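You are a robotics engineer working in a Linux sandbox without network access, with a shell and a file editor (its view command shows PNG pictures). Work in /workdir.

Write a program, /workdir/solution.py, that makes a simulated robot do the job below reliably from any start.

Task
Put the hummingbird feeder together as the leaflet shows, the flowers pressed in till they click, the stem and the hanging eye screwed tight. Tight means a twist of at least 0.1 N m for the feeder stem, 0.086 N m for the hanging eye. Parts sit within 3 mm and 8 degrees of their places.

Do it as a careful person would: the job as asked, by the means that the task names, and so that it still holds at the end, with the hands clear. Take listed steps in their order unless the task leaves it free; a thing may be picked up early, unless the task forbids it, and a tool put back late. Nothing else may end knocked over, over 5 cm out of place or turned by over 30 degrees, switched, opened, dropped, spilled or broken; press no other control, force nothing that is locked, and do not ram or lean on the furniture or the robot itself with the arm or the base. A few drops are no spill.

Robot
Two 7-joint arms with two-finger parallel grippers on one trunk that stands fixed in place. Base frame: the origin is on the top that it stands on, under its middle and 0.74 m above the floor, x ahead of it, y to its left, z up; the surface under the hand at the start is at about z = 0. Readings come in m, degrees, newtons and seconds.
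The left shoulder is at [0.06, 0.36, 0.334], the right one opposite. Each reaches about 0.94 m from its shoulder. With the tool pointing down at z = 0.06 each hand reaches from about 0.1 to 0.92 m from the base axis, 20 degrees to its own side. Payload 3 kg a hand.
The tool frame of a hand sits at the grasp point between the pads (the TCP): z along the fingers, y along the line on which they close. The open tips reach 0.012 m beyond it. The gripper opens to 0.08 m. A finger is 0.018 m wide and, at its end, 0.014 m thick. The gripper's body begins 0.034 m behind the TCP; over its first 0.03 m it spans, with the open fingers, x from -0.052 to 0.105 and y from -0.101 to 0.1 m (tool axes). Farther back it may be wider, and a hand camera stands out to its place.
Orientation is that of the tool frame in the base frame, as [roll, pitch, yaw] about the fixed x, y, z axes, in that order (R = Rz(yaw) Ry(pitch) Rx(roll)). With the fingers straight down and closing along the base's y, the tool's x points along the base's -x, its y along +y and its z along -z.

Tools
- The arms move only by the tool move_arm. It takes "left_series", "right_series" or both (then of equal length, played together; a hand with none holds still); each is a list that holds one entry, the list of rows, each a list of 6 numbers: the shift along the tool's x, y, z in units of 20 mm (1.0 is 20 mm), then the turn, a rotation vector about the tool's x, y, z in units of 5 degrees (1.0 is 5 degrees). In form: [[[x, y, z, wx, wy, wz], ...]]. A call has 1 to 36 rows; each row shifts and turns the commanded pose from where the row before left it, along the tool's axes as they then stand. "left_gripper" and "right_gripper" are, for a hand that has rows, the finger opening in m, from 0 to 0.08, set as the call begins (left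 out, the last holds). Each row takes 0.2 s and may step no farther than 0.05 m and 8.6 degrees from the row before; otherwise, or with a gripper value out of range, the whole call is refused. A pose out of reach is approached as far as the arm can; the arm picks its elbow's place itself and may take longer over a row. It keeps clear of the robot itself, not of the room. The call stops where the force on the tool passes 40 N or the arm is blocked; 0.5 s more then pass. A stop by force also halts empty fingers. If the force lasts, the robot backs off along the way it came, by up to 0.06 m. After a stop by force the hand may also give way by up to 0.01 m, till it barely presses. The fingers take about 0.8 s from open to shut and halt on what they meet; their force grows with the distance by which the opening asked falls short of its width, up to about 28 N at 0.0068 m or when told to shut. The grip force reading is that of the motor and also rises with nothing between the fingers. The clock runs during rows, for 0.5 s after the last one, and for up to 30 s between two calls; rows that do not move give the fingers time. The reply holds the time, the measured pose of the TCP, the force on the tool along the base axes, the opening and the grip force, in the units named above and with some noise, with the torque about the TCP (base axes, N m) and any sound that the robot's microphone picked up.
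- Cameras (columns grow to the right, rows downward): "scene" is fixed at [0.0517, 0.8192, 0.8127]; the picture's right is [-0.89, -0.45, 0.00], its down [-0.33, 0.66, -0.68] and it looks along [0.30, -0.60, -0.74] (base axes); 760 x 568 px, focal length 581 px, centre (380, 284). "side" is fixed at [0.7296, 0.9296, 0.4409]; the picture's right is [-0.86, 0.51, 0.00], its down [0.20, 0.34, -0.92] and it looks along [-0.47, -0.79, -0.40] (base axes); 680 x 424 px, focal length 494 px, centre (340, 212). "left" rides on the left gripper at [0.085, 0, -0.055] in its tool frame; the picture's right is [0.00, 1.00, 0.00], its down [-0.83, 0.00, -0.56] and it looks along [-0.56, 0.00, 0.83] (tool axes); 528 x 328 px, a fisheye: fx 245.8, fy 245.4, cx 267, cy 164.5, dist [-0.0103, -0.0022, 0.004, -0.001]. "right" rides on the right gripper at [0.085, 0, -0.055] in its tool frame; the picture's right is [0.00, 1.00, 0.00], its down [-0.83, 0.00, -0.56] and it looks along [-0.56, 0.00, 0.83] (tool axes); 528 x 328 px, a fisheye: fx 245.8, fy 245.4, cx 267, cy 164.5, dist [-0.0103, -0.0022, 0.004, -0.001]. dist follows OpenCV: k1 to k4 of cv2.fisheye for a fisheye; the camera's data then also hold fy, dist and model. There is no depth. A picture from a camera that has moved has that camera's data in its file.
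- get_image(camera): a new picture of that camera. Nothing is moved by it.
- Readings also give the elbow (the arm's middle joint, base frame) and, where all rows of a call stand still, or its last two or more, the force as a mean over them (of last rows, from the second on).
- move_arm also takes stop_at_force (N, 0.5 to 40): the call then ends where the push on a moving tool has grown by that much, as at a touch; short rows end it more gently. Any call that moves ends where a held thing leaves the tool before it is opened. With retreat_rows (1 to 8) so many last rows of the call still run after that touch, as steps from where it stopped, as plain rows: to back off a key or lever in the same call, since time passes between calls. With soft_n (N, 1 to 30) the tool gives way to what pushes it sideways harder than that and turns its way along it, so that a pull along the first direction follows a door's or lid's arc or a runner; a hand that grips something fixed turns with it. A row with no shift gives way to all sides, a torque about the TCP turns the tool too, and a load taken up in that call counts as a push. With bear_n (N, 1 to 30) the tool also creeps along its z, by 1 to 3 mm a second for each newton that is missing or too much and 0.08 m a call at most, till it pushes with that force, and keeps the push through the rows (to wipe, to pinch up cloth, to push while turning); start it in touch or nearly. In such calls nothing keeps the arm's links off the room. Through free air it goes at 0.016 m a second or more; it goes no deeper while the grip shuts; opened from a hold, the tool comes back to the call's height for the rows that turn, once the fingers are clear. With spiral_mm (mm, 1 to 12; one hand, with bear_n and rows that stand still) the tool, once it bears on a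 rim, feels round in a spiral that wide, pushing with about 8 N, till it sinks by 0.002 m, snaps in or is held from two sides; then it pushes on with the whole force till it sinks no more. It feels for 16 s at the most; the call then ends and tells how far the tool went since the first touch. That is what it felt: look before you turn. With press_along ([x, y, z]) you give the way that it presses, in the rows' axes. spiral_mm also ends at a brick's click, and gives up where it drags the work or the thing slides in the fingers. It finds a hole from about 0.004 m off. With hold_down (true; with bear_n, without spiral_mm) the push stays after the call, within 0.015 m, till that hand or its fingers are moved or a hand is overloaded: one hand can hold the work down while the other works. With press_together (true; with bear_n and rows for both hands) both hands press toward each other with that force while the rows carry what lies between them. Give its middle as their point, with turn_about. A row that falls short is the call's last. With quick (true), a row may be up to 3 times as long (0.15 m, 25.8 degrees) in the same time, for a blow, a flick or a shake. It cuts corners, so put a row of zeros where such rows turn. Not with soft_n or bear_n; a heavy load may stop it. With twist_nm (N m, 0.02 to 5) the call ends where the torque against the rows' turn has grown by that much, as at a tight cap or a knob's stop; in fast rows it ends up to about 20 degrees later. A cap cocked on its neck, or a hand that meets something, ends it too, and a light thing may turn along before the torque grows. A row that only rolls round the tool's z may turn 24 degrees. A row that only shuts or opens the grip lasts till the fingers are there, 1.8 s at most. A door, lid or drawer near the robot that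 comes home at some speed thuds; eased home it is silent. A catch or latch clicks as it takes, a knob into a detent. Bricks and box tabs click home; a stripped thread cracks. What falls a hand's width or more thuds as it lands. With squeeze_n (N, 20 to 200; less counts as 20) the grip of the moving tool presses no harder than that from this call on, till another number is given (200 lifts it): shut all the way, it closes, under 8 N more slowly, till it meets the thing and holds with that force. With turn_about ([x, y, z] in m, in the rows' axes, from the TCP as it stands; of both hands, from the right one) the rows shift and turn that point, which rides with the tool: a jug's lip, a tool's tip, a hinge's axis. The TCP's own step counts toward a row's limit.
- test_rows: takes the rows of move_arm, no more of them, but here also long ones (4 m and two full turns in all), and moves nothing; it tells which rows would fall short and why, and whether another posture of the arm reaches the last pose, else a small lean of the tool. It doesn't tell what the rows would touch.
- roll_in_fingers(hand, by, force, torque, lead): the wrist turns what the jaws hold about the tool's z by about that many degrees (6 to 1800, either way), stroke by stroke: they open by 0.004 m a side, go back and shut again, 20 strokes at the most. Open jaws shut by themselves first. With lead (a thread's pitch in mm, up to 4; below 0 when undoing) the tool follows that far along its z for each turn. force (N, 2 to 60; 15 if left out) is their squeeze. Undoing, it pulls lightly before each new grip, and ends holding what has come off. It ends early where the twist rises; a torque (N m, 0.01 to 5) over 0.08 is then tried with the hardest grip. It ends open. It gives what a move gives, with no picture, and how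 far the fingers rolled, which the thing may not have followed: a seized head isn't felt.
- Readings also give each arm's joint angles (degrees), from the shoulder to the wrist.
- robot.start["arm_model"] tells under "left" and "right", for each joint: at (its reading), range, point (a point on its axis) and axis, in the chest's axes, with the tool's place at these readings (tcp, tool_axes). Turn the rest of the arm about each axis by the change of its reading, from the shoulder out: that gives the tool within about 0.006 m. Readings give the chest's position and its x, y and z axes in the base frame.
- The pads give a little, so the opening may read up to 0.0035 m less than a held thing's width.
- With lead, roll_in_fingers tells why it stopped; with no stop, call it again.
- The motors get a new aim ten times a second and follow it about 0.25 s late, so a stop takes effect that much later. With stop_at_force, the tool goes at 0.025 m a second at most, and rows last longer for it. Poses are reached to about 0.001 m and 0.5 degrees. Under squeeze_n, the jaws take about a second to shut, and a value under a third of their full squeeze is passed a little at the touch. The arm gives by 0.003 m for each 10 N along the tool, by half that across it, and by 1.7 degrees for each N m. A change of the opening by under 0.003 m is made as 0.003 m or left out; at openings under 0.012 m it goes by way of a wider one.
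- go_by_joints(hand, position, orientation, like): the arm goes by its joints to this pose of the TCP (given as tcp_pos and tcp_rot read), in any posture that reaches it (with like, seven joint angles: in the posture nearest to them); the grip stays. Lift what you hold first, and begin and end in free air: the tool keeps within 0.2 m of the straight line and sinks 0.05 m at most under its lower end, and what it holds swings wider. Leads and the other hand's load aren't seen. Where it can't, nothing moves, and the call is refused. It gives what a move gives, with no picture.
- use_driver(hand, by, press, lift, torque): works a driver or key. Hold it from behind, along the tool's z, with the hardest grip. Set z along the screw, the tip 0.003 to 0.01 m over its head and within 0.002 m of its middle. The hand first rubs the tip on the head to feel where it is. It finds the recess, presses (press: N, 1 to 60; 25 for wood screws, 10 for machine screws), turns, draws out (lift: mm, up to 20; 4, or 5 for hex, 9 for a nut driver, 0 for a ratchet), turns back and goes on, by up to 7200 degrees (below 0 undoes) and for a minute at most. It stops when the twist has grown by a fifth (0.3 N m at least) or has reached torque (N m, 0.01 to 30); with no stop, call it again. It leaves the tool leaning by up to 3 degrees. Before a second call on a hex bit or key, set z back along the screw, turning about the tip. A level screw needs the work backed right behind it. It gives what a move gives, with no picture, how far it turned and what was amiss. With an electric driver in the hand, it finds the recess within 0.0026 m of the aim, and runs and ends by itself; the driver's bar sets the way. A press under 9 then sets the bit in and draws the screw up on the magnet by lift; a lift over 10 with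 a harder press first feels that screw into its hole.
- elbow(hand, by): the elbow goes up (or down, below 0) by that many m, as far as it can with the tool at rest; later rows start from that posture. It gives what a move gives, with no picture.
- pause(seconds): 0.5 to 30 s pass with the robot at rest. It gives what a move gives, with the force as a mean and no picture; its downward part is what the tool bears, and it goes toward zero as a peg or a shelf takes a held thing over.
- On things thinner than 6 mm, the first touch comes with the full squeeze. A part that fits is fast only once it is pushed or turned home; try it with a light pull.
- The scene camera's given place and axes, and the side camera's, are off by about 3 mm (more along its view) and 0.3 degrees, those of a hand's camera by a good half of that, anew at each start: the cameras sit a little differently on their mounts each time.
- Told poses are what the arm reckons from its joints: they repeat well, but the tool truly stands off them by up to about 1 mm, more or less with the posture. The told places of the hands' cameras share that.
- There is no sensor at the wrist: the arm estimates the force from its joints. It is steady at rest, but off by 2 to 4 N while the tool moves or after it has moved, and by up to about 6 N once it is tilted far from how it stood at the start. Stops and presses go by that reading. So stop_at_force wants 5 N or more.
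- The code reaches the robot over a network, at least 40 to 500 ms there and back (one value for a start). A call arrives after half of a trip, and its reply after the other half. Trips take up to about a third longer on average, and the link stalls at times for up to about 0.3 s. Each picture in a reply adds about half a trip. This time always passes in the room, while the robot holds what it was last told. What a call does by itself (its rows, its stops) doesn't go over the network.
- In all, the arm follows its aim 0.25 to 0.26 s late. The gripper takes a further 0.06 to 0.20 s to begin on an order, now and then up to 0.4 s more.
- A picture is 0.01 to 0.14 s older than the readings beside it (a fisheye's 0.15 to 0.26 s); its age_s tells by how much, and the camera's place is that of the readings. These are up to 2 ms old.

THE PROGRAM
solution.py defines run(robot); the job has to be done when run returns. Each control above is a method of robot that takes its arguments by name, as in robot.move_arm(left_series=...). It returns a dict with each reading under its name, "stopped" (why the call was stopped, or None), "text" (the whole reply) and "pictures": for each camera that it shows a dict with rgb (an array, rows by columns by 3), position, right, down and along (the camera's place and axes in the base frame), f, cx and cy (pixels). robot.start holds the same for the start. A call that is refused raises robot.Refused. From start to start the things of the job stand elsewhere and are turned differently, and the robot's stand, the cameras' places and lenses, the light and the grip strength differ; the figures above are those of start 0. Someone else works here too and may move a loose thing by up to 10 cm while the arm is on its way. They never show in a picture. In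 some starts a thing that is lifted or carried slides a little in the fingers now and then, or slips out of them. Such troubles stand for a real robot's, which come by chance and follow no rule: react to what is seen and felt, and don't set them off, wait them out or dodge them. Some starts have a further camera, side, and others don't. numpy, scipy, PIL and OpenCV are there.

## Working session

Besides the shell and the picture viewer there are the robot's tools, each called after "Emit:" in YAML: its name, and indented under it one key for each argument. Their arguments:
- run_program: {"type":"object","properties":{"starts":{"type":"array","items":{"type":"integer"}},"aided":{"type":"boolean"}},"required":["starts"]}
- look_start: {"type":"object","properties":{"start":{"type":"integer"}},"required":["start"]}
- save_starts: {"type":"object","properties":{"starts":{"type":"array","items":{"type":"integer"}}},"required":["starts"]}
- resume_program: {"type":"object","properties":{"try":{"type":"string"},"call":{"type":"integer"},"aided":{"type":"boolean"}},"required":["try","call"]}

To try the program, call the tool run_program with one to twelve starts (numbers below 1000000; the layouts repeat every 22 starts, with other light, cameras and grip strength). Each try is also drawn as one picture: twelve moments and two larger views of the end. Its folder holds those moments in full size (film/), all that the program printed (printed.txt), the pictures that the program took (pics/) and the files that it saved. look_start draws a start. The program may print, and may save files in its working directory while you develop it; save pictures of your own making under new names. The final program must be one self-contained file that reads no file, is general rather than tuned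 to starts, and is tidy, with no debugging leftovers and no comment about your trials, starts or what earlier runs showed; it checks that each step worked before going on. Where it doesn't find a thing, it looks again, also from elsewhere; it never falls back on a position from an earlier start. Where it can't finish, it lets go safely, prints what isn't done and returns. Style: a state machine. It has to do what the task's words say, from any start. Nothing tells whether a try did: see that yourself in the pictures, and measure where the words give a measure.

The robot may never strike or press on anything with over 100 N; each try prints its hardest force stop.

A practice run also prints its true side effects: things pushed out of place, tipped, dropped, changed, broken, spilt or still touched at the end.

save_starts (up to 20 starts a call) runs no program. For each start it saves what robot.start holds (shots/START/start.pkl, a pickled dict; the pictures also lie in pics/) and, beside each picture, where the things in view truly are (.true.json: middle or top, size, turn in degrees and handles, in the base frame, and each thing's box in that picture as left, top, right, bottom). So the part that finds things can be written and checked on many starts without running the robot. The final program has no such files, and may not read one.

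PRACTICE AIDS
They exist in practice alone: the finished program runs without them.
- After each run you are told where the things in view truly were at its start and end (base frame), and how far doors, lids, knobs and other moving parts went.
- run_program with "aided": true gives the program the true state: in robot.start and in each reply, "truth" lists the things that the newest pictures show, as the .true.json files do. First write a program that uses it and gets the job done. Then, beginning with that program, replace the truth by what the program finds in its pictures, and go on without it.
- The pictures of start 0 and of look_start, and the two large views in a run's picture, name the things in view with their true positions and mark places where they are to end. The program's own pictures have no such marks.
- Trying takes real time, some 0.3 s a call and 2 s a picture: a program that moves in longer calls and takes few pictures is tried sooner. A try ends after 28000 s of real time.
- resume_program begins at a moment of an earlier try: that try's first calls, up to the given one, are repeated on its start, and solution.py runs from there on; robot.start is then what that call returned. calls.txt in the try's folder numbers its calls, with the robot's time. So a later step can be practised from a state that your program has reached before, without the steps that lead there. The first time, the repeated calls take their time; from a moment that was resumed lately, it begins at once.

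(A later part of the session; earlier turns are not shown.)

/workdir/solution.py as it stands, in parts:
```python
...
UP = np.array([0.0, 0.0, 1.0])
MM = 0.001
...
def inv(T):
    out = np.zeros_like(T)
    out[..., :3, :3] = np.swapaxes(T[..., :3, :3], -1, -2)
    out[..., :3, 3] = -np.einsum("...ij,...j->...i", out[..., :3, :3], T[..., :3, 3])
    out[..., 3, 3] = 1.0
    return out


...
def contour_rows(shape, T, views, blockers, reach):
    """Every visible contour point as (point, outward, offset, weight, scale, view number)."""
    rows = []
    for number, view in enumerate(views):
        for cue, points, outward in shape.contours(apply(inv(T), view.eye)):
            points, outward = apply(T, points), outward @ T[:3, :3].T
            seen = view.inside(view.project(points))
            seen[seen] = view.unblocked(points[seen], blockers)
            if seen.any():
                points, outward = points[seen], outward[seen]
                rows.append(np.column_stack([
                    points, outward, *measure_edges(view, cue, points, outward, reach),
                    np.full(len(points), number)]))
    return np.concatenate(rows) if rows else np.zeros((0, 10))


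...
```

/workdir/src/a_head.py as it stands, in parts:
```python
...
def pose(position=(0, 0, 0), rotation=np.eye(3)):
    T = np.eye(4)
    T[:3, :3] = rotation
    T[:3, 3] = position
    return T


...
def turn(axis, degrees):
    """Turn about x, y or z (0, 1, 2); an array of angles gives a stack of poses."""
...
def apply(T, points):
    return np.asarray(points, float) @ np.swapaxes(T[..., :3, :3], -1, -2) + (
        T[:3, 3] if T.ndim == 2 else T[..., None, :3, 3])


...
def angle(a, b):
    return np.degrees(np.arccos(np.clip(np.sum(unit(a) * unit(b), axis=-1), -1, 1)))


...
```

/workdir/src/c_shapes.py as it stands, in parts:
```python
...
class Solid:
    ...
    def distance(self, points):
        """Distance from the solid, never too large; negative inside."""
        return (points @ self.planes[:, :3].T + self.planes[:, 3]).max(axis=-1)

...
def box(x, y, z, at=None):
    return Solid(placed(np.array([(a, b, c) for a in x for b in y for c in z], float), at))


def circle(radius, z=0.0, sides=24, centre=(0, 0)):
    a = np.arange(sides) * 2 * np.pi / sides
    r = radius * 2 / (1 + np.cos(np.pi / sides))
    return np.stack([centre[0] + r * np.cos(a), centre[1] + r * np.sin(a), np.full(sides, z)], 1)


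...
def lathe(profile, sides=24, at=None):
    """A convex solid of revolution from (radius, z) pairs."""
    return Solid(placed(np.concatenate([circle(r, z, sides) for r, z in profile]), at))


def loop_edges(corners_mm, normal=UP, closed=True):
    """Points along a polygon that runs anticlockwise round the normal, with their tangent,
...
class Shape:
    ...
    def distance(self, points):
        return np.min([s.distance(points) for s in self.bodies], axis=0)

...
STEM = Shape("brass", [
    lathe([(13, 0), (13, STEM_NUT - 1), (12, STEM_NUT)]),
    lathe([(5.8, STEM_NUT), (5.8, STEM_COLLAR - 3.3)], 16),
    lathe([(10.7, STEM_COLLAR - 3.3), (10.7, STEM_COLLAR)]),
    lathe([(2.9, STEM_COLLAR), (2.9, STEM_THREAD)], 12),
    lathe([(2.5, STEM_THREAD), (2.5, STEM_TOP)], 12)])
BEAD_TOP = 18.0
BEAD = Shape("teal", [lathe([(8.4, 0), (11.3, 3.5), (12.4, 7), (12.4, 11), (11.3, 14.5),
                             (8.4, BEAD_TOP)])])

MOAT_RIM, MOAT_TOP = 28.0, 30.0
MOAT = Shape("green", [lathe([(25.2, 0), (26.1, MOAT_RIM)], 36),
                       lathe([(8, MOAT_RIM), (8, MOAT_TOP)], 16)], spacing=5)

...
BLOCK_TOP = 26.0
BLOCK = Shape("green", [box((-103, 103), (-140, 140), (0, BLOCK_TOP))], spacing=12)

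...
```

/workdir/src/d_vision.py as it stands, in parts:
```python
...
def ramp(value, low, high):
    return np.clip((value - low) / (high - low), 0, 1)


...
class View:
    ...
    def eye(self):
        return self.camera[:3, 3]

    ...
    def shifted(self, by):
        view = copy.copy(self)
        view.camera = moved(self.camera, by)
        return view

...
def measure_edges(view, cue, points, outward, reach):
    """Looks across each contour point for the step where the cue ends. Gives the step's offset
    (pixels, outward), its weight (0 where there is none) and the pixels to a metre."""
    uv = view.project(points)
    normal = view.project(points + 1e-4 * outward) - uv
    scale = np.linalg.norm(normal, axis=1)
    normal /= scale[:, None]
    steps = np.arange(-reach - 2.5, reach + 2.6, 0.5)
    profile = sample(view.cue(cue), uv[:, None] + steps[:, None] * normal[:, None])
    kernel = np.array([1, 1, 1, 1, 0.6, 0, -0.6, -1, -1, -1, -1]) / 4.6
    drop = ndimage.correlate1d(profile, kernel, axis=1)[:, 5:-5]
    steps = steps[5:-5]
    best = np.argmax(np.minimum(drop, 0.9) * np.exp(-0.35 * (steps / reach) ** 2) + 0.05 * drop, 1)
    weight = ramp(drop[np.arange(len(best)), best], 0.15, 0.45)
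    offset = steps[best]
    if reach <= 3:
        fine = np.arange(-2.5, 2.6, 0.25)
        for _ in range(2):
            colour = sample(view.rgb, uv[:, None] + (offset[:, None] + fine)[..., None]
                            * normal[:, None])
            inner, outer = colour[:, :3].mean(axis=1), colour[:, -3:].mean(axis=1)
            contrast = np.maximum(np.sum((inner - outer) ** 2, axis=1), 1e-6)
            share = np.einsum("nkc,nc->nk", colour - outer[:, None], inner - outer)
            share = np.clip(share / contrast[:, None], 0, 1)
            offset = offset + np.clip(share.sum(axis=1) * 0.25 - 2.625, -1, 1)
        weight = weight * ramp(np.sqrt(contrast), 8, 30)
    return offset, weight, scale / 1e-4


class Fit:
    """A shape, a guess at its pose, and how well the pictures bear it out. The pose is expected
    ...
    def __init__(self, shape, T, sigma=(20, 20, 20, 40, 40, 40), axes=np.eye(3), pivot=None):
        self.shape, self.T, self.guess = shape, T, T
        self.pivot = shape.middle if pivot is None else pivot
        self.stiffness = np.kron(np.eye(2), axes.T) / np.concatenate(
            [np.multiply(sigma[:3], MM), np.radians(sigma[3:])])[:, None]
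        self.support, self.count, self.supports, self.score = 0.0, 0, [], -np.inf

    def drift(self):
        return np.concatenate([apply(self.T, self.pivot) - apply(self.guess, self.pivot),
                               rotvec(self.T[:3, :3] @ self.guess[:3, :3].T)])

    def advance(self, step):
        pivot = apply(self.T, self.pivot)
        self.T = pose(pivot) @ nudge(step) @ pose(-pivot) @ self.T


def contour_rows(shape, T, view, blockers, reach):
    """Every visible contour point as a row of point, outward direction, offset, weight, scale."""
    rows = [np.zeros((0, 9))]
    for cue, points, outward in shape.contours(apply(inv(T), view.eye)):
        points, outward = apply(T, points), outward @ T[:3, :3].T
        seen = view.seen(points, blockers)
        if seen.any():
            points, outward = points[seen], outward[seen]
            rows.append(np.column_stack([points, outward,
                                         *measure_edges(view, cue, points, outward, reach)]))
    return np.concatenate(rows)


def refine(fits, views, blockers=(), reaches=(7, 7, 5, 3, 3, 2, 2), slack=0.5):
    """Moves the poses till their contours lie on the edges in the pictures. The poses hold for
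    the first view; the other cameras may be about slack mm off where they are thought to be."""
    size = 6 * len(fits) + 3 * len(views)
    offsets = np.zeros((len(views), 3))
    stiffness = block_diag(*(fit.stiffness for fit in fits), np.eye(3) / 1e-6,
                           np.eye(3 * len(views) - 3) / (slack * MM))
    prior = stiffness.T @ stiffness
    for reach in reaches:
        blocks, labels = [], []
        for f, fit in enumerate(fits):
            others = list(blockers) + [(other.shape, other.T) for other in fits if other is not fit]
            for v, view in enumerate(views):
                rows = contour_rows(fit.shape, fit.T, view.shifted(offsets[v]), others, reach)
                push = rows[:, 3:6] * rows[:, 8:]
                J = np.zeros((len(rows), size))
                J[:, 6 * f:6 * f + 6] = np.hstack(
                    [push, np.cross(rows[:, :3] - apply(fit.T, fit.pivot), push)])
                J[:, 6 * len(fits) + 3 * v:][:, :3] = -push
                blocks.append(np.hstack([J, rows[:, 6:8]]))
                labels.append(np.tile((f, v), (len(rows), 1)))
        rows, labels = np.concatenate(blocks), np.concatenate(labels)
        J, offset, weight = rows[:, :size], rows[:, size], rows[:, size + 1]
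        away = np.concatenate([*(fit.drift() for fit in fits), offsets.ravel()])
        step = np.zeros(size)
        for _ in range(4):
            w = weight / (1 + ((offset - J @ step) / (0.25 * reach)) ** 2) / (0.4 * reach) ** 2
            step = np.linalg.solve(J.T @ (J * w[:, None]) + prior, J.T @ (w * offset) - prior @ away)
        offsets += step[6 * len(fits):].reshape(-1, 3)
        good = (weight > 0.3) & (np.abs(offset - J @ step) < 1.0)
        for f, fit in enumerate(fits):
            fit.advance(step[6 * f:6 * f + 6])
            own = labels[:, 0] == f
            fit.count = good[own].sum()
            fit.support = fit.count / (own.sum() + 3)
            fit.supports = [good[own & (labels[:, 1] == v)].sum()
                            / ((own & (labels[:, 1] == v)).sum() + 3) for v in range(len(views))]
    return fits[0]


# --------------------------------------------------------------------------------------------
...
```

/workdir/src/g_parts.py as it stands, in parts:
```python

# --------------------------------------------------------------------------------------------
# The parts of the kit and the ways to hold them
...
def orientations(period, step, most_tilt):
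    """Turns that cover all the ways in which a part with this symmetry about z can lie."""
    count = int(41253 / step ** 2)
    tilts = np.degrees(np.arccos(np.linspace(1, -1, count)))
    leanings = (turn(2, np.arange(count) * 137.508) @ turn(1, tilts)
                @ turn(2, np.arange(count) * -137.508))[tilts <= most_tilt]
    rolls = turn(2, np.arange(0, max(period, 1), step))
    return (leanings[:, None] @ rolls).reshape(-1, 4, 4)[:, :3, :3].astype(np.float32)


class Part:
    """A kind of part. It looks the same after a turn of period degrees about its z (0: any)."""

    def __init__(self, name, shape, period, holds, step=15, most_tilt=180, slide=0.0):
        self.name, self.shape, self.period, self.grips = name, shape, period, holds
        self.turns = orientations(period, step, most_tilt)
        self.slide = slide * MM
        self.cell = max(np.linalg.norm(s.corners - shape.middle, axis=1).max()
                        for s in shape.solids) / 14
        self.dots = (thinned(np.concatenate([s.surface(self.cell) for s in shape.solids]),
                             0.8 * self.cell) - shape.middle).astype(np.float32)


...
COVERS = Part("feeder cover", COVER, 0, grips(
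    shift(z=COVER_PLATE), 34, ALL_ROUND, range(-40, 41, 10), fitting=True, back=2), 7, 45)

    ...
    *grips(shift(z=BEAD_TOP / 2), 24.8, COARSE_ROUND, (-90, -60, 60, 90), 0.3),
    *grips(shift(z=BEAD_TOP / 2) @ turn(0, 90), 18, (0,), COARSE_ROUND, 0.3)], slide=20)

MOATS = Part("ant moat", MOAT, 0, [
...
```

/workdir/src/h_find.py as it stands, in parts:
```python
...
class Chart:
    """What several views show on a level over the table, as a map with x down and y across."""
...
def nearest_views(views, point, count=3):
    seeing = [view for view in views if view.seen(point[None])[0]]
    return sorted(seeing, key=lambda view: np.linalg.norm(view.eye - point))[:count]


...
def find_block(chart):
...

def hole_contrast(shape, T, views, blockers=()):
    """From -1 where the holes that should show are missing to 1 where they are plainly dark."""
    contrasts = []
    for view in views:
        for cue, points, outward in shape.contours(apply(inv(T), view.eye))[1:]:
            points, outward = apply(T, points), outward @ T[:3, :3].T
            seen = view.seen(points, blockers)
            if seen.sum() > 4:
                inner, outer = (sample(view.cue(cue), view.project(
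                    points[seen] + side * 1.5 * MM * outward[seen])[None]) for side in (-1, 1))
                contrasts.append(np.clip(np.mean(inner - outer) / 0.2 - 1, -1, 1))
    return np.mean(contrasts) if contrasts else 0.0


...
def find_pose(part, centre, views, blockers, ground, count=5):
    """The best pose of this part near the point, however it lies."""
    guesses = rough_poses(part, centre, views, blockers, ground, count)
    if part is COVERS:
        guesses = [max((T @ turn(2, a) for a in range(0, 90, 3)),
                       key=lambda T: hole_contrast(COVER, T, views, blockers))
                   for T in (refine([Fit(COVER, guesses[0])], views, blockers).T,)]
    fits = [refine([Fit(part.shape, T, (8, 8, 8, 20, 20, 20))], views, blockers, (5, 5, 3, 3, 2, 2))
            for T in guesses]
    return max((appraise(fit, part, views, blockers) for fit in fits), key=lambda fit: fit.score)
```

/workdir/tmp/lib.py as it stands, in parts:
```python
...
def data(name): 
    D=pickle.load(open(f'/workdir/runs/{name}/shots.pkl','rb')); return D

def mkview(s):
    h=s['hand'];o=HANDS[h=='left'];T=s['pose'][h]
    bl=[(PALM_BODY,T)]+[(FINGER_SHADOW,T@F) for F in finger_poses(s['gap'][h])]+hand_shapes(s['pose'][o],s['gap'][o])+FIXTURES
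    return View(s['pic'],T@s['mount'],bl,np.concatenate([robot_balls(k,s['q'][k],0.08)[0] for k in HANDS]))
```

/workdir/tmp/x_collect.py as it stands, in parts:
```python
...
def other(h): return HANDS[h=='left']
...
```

View /workdir/tmp/v.png

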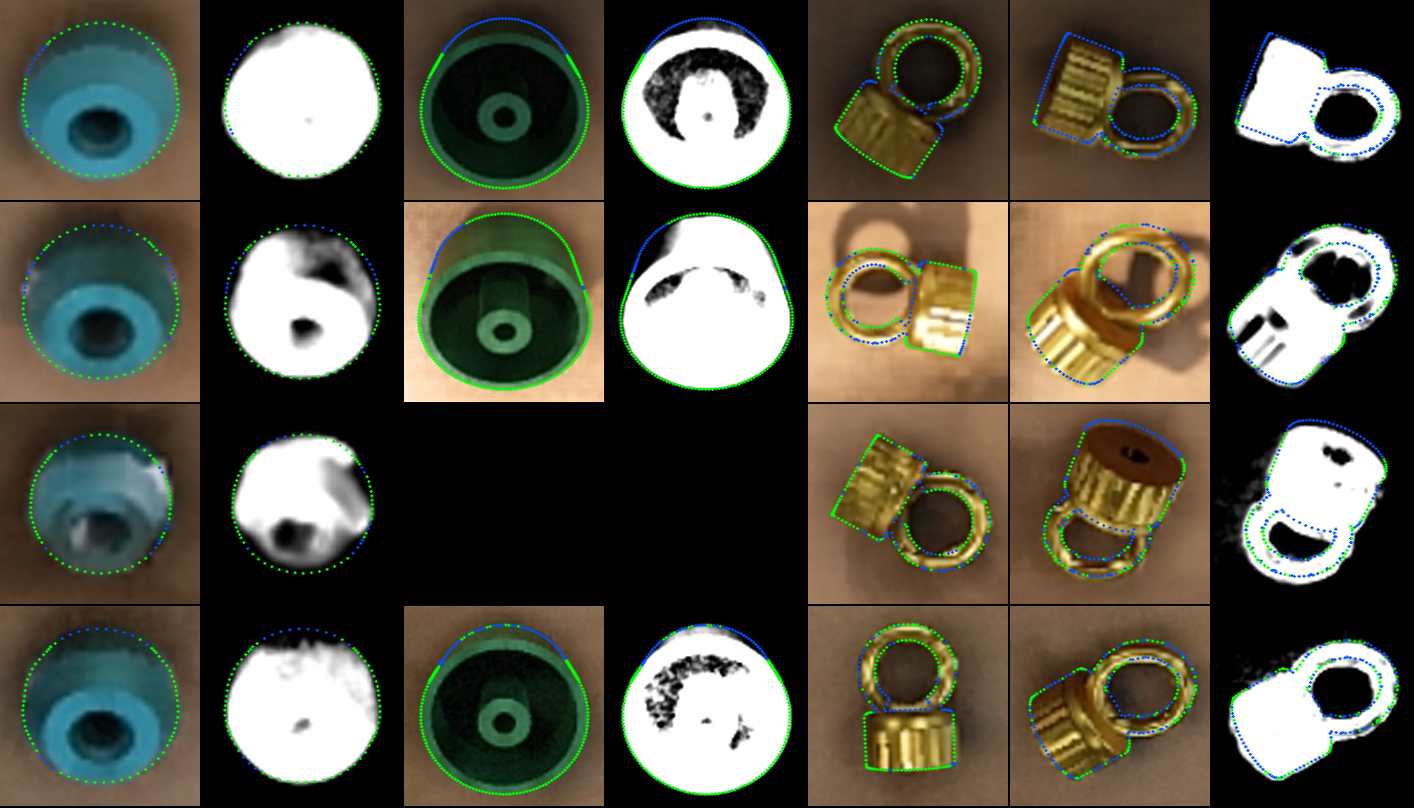

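```bash
cd /workdir; python - <<'E'
s=open('src/c_shapes.py').read()
s=s.replace('''                             (8.4, BEAD_TOP)])])''','''                             (8.4, BEAD_TOP)])],
             [loop_edges(circle(4.6, BEAD_TOP, 20)), loop_edges(circle(4.6, 0, 20)[::-1], -UP)])''')
s=s.replace('''lathe([(8, MOAT_RIM), (8, MOAT_TOP)], 16)], spacing=5)''','''lathe([(7.8, MOAT_RIM), (7.8, MOAT_TOP)], 16)],
             [loop_edges(circle(23.4, MOAT_RIM, 60)), loop_edges(circle(3.4, MOAT_TOP, 16)),
              loop_edges(circle(7.8, MOAT_TOP, 32)[::-1])], 5)''')
s=s.replace("box((-103, 103), (-140, 140)","box((-100, 100), (-140, 140)")
open('src/c_shapes.py','w').write(s)
s=open('src/d_vision.py').read()
old=s[s.index("            inner, outer = colour[:, :3]"):s.index("    return offset, weight, scale / 1e-4")]
new='''            if METHOD==0:
                inner, outer = colour[:, :3].mean(axis=1), colour[:, -3:].mean(axis=1)
                contrast = np.maximum(np.sum((inner - outer) ** 2, axis=1), 1e-6)
                share = np.einsum("nkc,nc->nk", colour - outer[:, None], inner - outer)
                share = np.clip(share / contrast[:, None], 0, 1); contrast=np.sqrt(contrast)
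            else:
                change = np.linalg.norm(colour - colour[:, -3:].mean(axis=1, keepdims=True), axis=2)
                change = np.maximum.accumulate(change[:, ::-1], axis=1)
                contrast = np.maximum(change[:, METHOD], 1e-3)
                share = np.minimum(change / contrast[:, None], 1)
            offset = offset + np.clip(share.sum(axis=1) * 0.25 - 2.625, -1, 1)
        weight = weight * ramp(contrast, 8, 30)
'''
open('/tmp/d_old.py','w').write(s)
open('src/d_vision.py','w').write(s.replace(old,new))
E
cat > tmp/t9.py <<'E'
exec(open('tmp/lib.py').read())
METHOD=0
KIND=dict(perch=PERCHES,flower=FLOWERS,eye=EYES,cover=COVERS,guard=GUARDS,bead=BEADS,moat=MOATS,stem=STEMS)
BB=dict(perch=(13.4,0,17.9),flower=(0,0,12),eye=(0,0,19.3),cover=(0,0,11),guard=(0,0,24),bead=(0,0,9),moat=(0,0,15),stem=(0,0,75))
cases=[]
for n in (0,3,6,12):
    D=data(f'008_start{n}'); V=[mkview(s) for s in D['shots'] if s['tag']=='survey']; B=find_block(Chart(V)); bl=[(BLOCK,B.T)]
    by={}
    for s in D['shots']:
        if isinstance(s['tag'],tuple) and s['tag'][0] in KIND: by.setdefault((s['tag'][0],tuple(s['tag'][1])),[]).append(s)
    for (k,c),ss in by.items():
        c=np.array(c); vs=[mkview(s) for s in ss]
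        if len(vs)<2: vs+=nearest_views(V,c,1)
        g=0.026 if BLOCK.distance(apply(inv(B.T),[*c[:2],0.01]))<0 else 0
        seed=c.copy()
        if k=='guard': seed[2]=0.038
        if k=='stem': seed[2]=0.006+STEM.middle[2]
        f=find_pose(KIND[k],seed,vs,bl,g); cases.append((k,c,vs,bl,f.T))
        if k in('bead','moat'): print(k,round(angle(f.T[:3,2],UP)),end='; ')
for METHOD in (0,15,17,19):
    print('\nMETHOD',METHOD)
    for k in KIND:
        R=[]
        for kk,c,vs,bl,T in cases:
            if kk==k:
                f=refine([Fit(KIND[k].shape,T)],vs,bl,(3,3,2,2,2)); rows=contour_rows(f.shape,f.T,vs[0],bl,2); g=rows[:,7]>0.3
                R.append([*((apply(f.T,np.array(BB[k])*MM)-c)*1000),f.support,np.median(rows[g,6]),np.median(np.abs(rows[g,6]-np.median(rows[g,6])))])
        R=np.array(R); print('  %-7s'%k,'xy rms %.2f z %.2f+-%.2f sup %.2f bias %.2f mad %.2f'%(np.sqrt((R[:,:2]**2).mean()),R[:,2].mean(),R[:,2].std(),*R[:,3:].mean(0)))
E
python tmp/t9.py
```

```text
moat 1; bead 78; bead 86; moat 2; bead 131; moat 3; bead 5; 
METHOD 0
  perch   xy rms 0.43 z -0.77+-0.60 sup 0.87 bias -0.04 mad 0.29
  flower  xy rms 0.40 z 0.56+-0.41 sup 0.85 bias 0.10 mad 0.29
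  eye     xy rms 0.69 z -1.85+-0.35 sup 0.67 bias -0.16 mad 0.49
  cover   xy rms 0.40 z 0.10+-0.29 sup 0.95 bias -0.09 mad 0.21
  guard   xy rms 0.52 z -0.59+-0.31 sup 0.99 bias -0.07 mad 0.10
  bead    xy rms 0.91 z -0.26+-2.13 sup 0.79 bias 0.06 mad 0.35
  moat    xy rms 0.60 z -1.52+-0.61 sup 0.79 bias -0.12 mad 0.35
  stem    xy rms 0.74 z -1.86+-1.89 sup 0.81 bias -0.13 mad 0.21

METHOD 15
  perch   xy rms 0.51 z 0.78+-0.63 sup 0.76 bias 0.47 mad 0.34
  flower  xy rms 0.57 z 2.03+-1.18 sup 0.76 bias 0.48 mad 0.37
  eye     xy rms 0.72 z 0.12+-0.64 sup 0.58 bias 0.53 mad 0.58
  cover   xy rms 0.52 z 2.53+-0.44 sup 0.95 bias 0.09 mad 0.18
  guard   xy rms 0.54 z 0.07+-0.45 sup 0.99 bias 0.03 mad 0.13
  bead    xy rms 1.74 z 2.78+-1.29 sup 0.83 bias 0.17 mad 0.24
  moat    xy rms 0.63 z 0.67+-0.47 sup 0.84 bias -0.03 mad 0.31
  stem    xy rms 0.74 z 0.26+-0.70 sup 0.77 bias 0.11 mad 0.26

METHOD 17
  perch   xy rms 0.41 z 0.01+-0.50 sup 0.87 bias 0.23 mad 0.26
  flower  xy rms 0.50 z 1.20+-0.67 sup 0.84 bias 0.23 mad 0.27
  eye     xy rms 0.76 z -1.05+-0.60 sup 0.69 bias 0.10 mad 0.47
  cover   xy rms 0.45 z 1.32+-0.11 sup 0.96 bias 0.01 mad 0.18
  guard   xy rms 0.50 z -0.38+-0.34 sup 0.99 bias -0.04 mad 0.12
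  bead    xy rms 1.23 z 1.61+-1.11 sup 0.84 bias 0.13 mad 0.29
  moat    xy rms 0.60 z -0.56+-0.16 sup 0.89 bias -0.04 mad 0.36
  stem    xy rms 0.56 z -0.34+-0.44 sup 0.80 bias 0.00 mad 0.22

METHOD 19
  perch   xy rms 0.41 z -0.49+-0.51 sup 0.89 bias 0.06 mad 0.28
  flower  xy rms 0.42 z 0.79+-0.52 sup 0.84 bias 0.15 mad 0.29
  eye     xy rms 0.79 z -1.47+-0.66 sup 0.72 bias -0.03 mad 0.44
  cover   xy rms 0.43 z 0.70+-0.09 sup 0.97 bias -0.04 mad 0.20
  guard   xy rms 0.51 z -0.51+-0.31 sup 0.98 bias -0.06 mad 0.11
  bead    xy rms 1.00 z 0.67+-1.53 sup 0.82 bias 0.08 mad 0.33
  moat    xy rms 0.62 z -1.25+-0.39 sup 0.85 bias -0.07 mad 0.36
  stem    xy rms 0.41 z -1.05+-0.77 sup 0.81 bias -0.09 mad 0.22
```

```bash
cd /workdir; python - <<'E'
s=open('src/d_vision.py').read()
old=s[s.index("            if METHOD==0:"):s.index("            offset = offset + np.clip(share.sum")]
new='''            change = np.linalg.norm(colour - colour[:, -3:].mean(axis=1, keepdims=True), axis=2)
            change = np.maximum.accumulate(change[:, ::-1], axis=1)
            contrast = np.maximum(change[:, -2], 1e-3)
            share = np.minimum(change / contrast[:, None], 1)
'''
s=s.replace(old,new)
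s=s.replace('''    """Every visible contour point as a row of point, outward direction, offset, weight, scale."""
    rows = [np.zeros((0, 9))]''','''    """Every visible contour point as a row: the point, its outward direction, the offset, weight
    and scale of its edge, and whether it belongs to a hole."""
    rows = [np.zeros((0, 10))]''')
s=s.replace('''                                         *measure_edges(view, cue, points, outward, reach)]))''','''                                         *measure_edges(view, cue, points, outward, reach),
                                         np.full(len(points), cue == "dark")]))''')
i=s.index('def refine('); j=s.index('# ------',i)
s=s[:i]+'''def refine(fits, views, blockers=(), reaches=(7, 7, 5, 3, 3, 2, 2), slack=0.5):
    """Moves the poses till their contours lie on the edges in the pictures. The poses hold for
    the first view; the other cameras may be about slack mm off where they are thought to be.
    Blur may widen all outlines, and all holes, by a part of a pixel; that is estimated too."""
    first_view = 8 * len(fits)
    offsets = np.zeros((len(views), 3))
    stiffness = block_diag(*(block_diag(fit.stiffness, np.eye(2) / 0.3) for fit in fits),
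                           np.eye(3) / 1e-6, np.eye(3 * len(views) - 3) / (slack * MM))
    prior = stiffness.T @ stiffness
    for reach in reaches:
        blocks = []
        for f, fit in enumerate(fits):
            others = list(blockers) + [(other.shape, other.T) for other in fits if other is not fit]
            for v, view in enumerate(views):
                rows = contour_rows(fit.shape, fit.T, view.shifted(offsets[v]), others, reach)
                push, hole = rows[:, 3:6] * rows[:, 8:9], rows[:, 9:]
                J = np.zeros((len(rows), len(prior)))
                J[:, 8 * f:8 * f + 8] = np.hstack(
                    [push, np.cross(rows[:, :3] - apply(fit.T, fit.pivot), push), hole, 1 - hole])
                J[:, first_view + 3 * v:first_view + 3 * v + 3] = -push
                blocks.append(np.hstack([J, rows[:, 6:8], np.tile((f, v), (len(rows), 1))]))
        rows = np.concatenate(blocks)
        J, (offset, weight, of_fit, of_view) = rows[:, :-4], rows[:, -4:].T
        away = np.concatenate([*(np.append(fit.drift(), (0, 0)) for fit in fits), offsets.ravel()])
        step = np.zeros(len(prior))
        for _ in range(4):
            w = weight / (1 + ((offset - J @ step) / (0.25 * reach)) ** 2) / (0.4 * reach) ** 2
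            step = np.linalg.solve(J.T @ (J * w[:, None]) + prior, J.T @ (w * offset) - prior @ away)
        offsets += step[first_view:].reshape(-1, 3)
        good = (weight > 0.3) & (np.abs(offset - J @ step) < 1.0)
        for f, fit in enumerate(fits):
            fit.advance(step[8 * f:8 * f + 6])
            own = [(of_fit == f) & (of_view == v) for v in range(len(views))]
            fit.counts = np.array([good[rows].sum() for rows in own])
            fit.supports = fit.counts / (np.sum(own, axis=1) + 3)
            fit.support = fit.counts.sum() / (np.sum(own) + 3)
    return fits[0]


'''+s[j:]
s=s.replace("        self.support, self.count, self.supports, self.score = 0.0, 0, [], -np.inf","        self.support, self.supports, self.counts = 0.0, [], []\n        self.score, self.purities = -np.inf, []")
open('src/d_vision.py','w').write(s)
s=open('src/h_find.py').read()
old=s[s.index("    if part is COVERS:"):s.index("    fits = [refine([Fit(part.shape, T, (8,")]
new='''    if len(part.twists):
        T = refine([Fit(part.shape, guesses[0])], views, blockers).T
        about = pose(part.shape.middle)
        guesses = sorted((T @ about @ twist @ inv(about) for twist in part.twists),
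                         key=lambda T: -hole_contrast(part.shape, T, views, blockers, 9))[:2]
'''
s=s.replace(old,new)
s=s.replace("def hole_contrast(shape, T, views, blockers=()):","def hole_contrast(shape, T, views, blockers=(), most=1):").replace("/ 0.2 - 1, -1, 1))","/ 0.2 - 1, -1, most))")
open('src/h_find.py','w').write(s)
s=open('src/g_parts.py').read()
s=s.replace('''    """A kind of part. It looks the same after a turn of period degrees about its z (0: any)."""

    def __init__(self, name, shape, period, holds, step=15, most_tilt=180, slide=0.0):
        self.name, self.shape, self.period, self.grips = name, shape, period, holds
        self.turns = orientations(period, step, most_tilt)
''','''    """A kind of part. Its outline is the same after a turn of period degrees about its z (0: any
    turn); twists are the turns that only its holes tell apart."""

    def __init__(self, name, shape, period, holds, step=15, most_tilt=180, twists=(), slide=0.0):
        self.name, self.shape, self.period, self.grips = name, shape, period, holds
        self.turns = orientations(period, step, most_tilt)[:, :3, :3].astype(np.float32)
        self.twists = twists
''')
s=s.replace(".reshape(-1, 4, 4)[:, :3, :3].astype(np.float32)",".reshape(-1, 4, 4)")
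s=s.replace("fitting=True, back=2), 7, 45)","fitting=True, back=2), 7, 45,\n    turn(2, np.arange(0, 90, 3)))")
s=s.replace("COARSE_ROUND, 0.3)], slide=20)","COARSE_ROUND, 0.3)],\n    twists=orientations(0, 12, 90), slide=20)")
open('src/g_parts.py','w').write(s)
E
sed -i 's/for METHOD in (0,15,17,19)/for METHOD in (19,)/' tmp/t9.py; python tmp/t9.py
```

```text
moat 1; bead 178; bead 3; moat 3; bead 2; moat 3; bead 179; 
METHOD 19
  perch   xy rms 0.45 z -0.67+-0.38 sup 0.90 bias 0.08 mad 0.27
  flower  xy rms 0.38 z 0.25+-1.00 sup 0.86 bias 0.21 mad 0.25
  eye     xy rms 0.79 z -1.45+-0.54 sup 0.73 bias -0.03 mad 0.44
  cover   xy rms 0.42 z -0.06+-0.31 sup 0.96 bias 0.09 mad 0.25
  guard   xy rms 0.77 z -0.05+-0.56 sup 0.99 bias -0.11 mad 0.11
  bead    xy rms 0.99 z 1.06+-1.20 sup 0.89 bias 0.04 mad 0.34
  moat    xy rms 0.75 z 0.34+-0.40 sup 0.87 bias -0.35 mad 0.34
  stem    xy rms 0.56 z -0.40+-0.54 sup 0.82 bias -0.10 mad 0.20
```

```bash
cd /workdir; ls; ls src tmp runs; wc -l src/*.py
```

```text
__pycache__
pics
runs
shots
solution.py
src
start0
tmp
runs:
003_start4
004_start0
005_start0
006_start17
007_start0
007_start12
008_start0
008_start12
008_start3
008_start6

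src:
a_head.py
b_kin.py
c_shapes.py
d_vision.py
e_room.py
f_plan.py
g_parts.py
h_find.py
k_arms.py

tmp:
build.sh
dev1.py
explore1.py
leaf.png
leaf.py
lib.py
m0.png
m1.png
m1.py
m2.png
m2.py
m3.png
m3.py
meas.py
mont.py
ortho.py
shapefit.py
t1.py
t2.py
t3.py
t4.py
t5.py
t6.py
t7.py
t8.py
t9.py
tk.py
tr.py
v.png
v1.png
view.py
x_collect.py
x_survey.py
  106 src/a_head.py
   97 src/b_kin.py
  204 src/c_shapes.py
  262 src/d_vision.py
  137 src/e_room.py
  145 src/f_plan.py
   97 src/g_parts.py
  225 src/h_find.py
   74 src/k_arms.py
 1347 total
```

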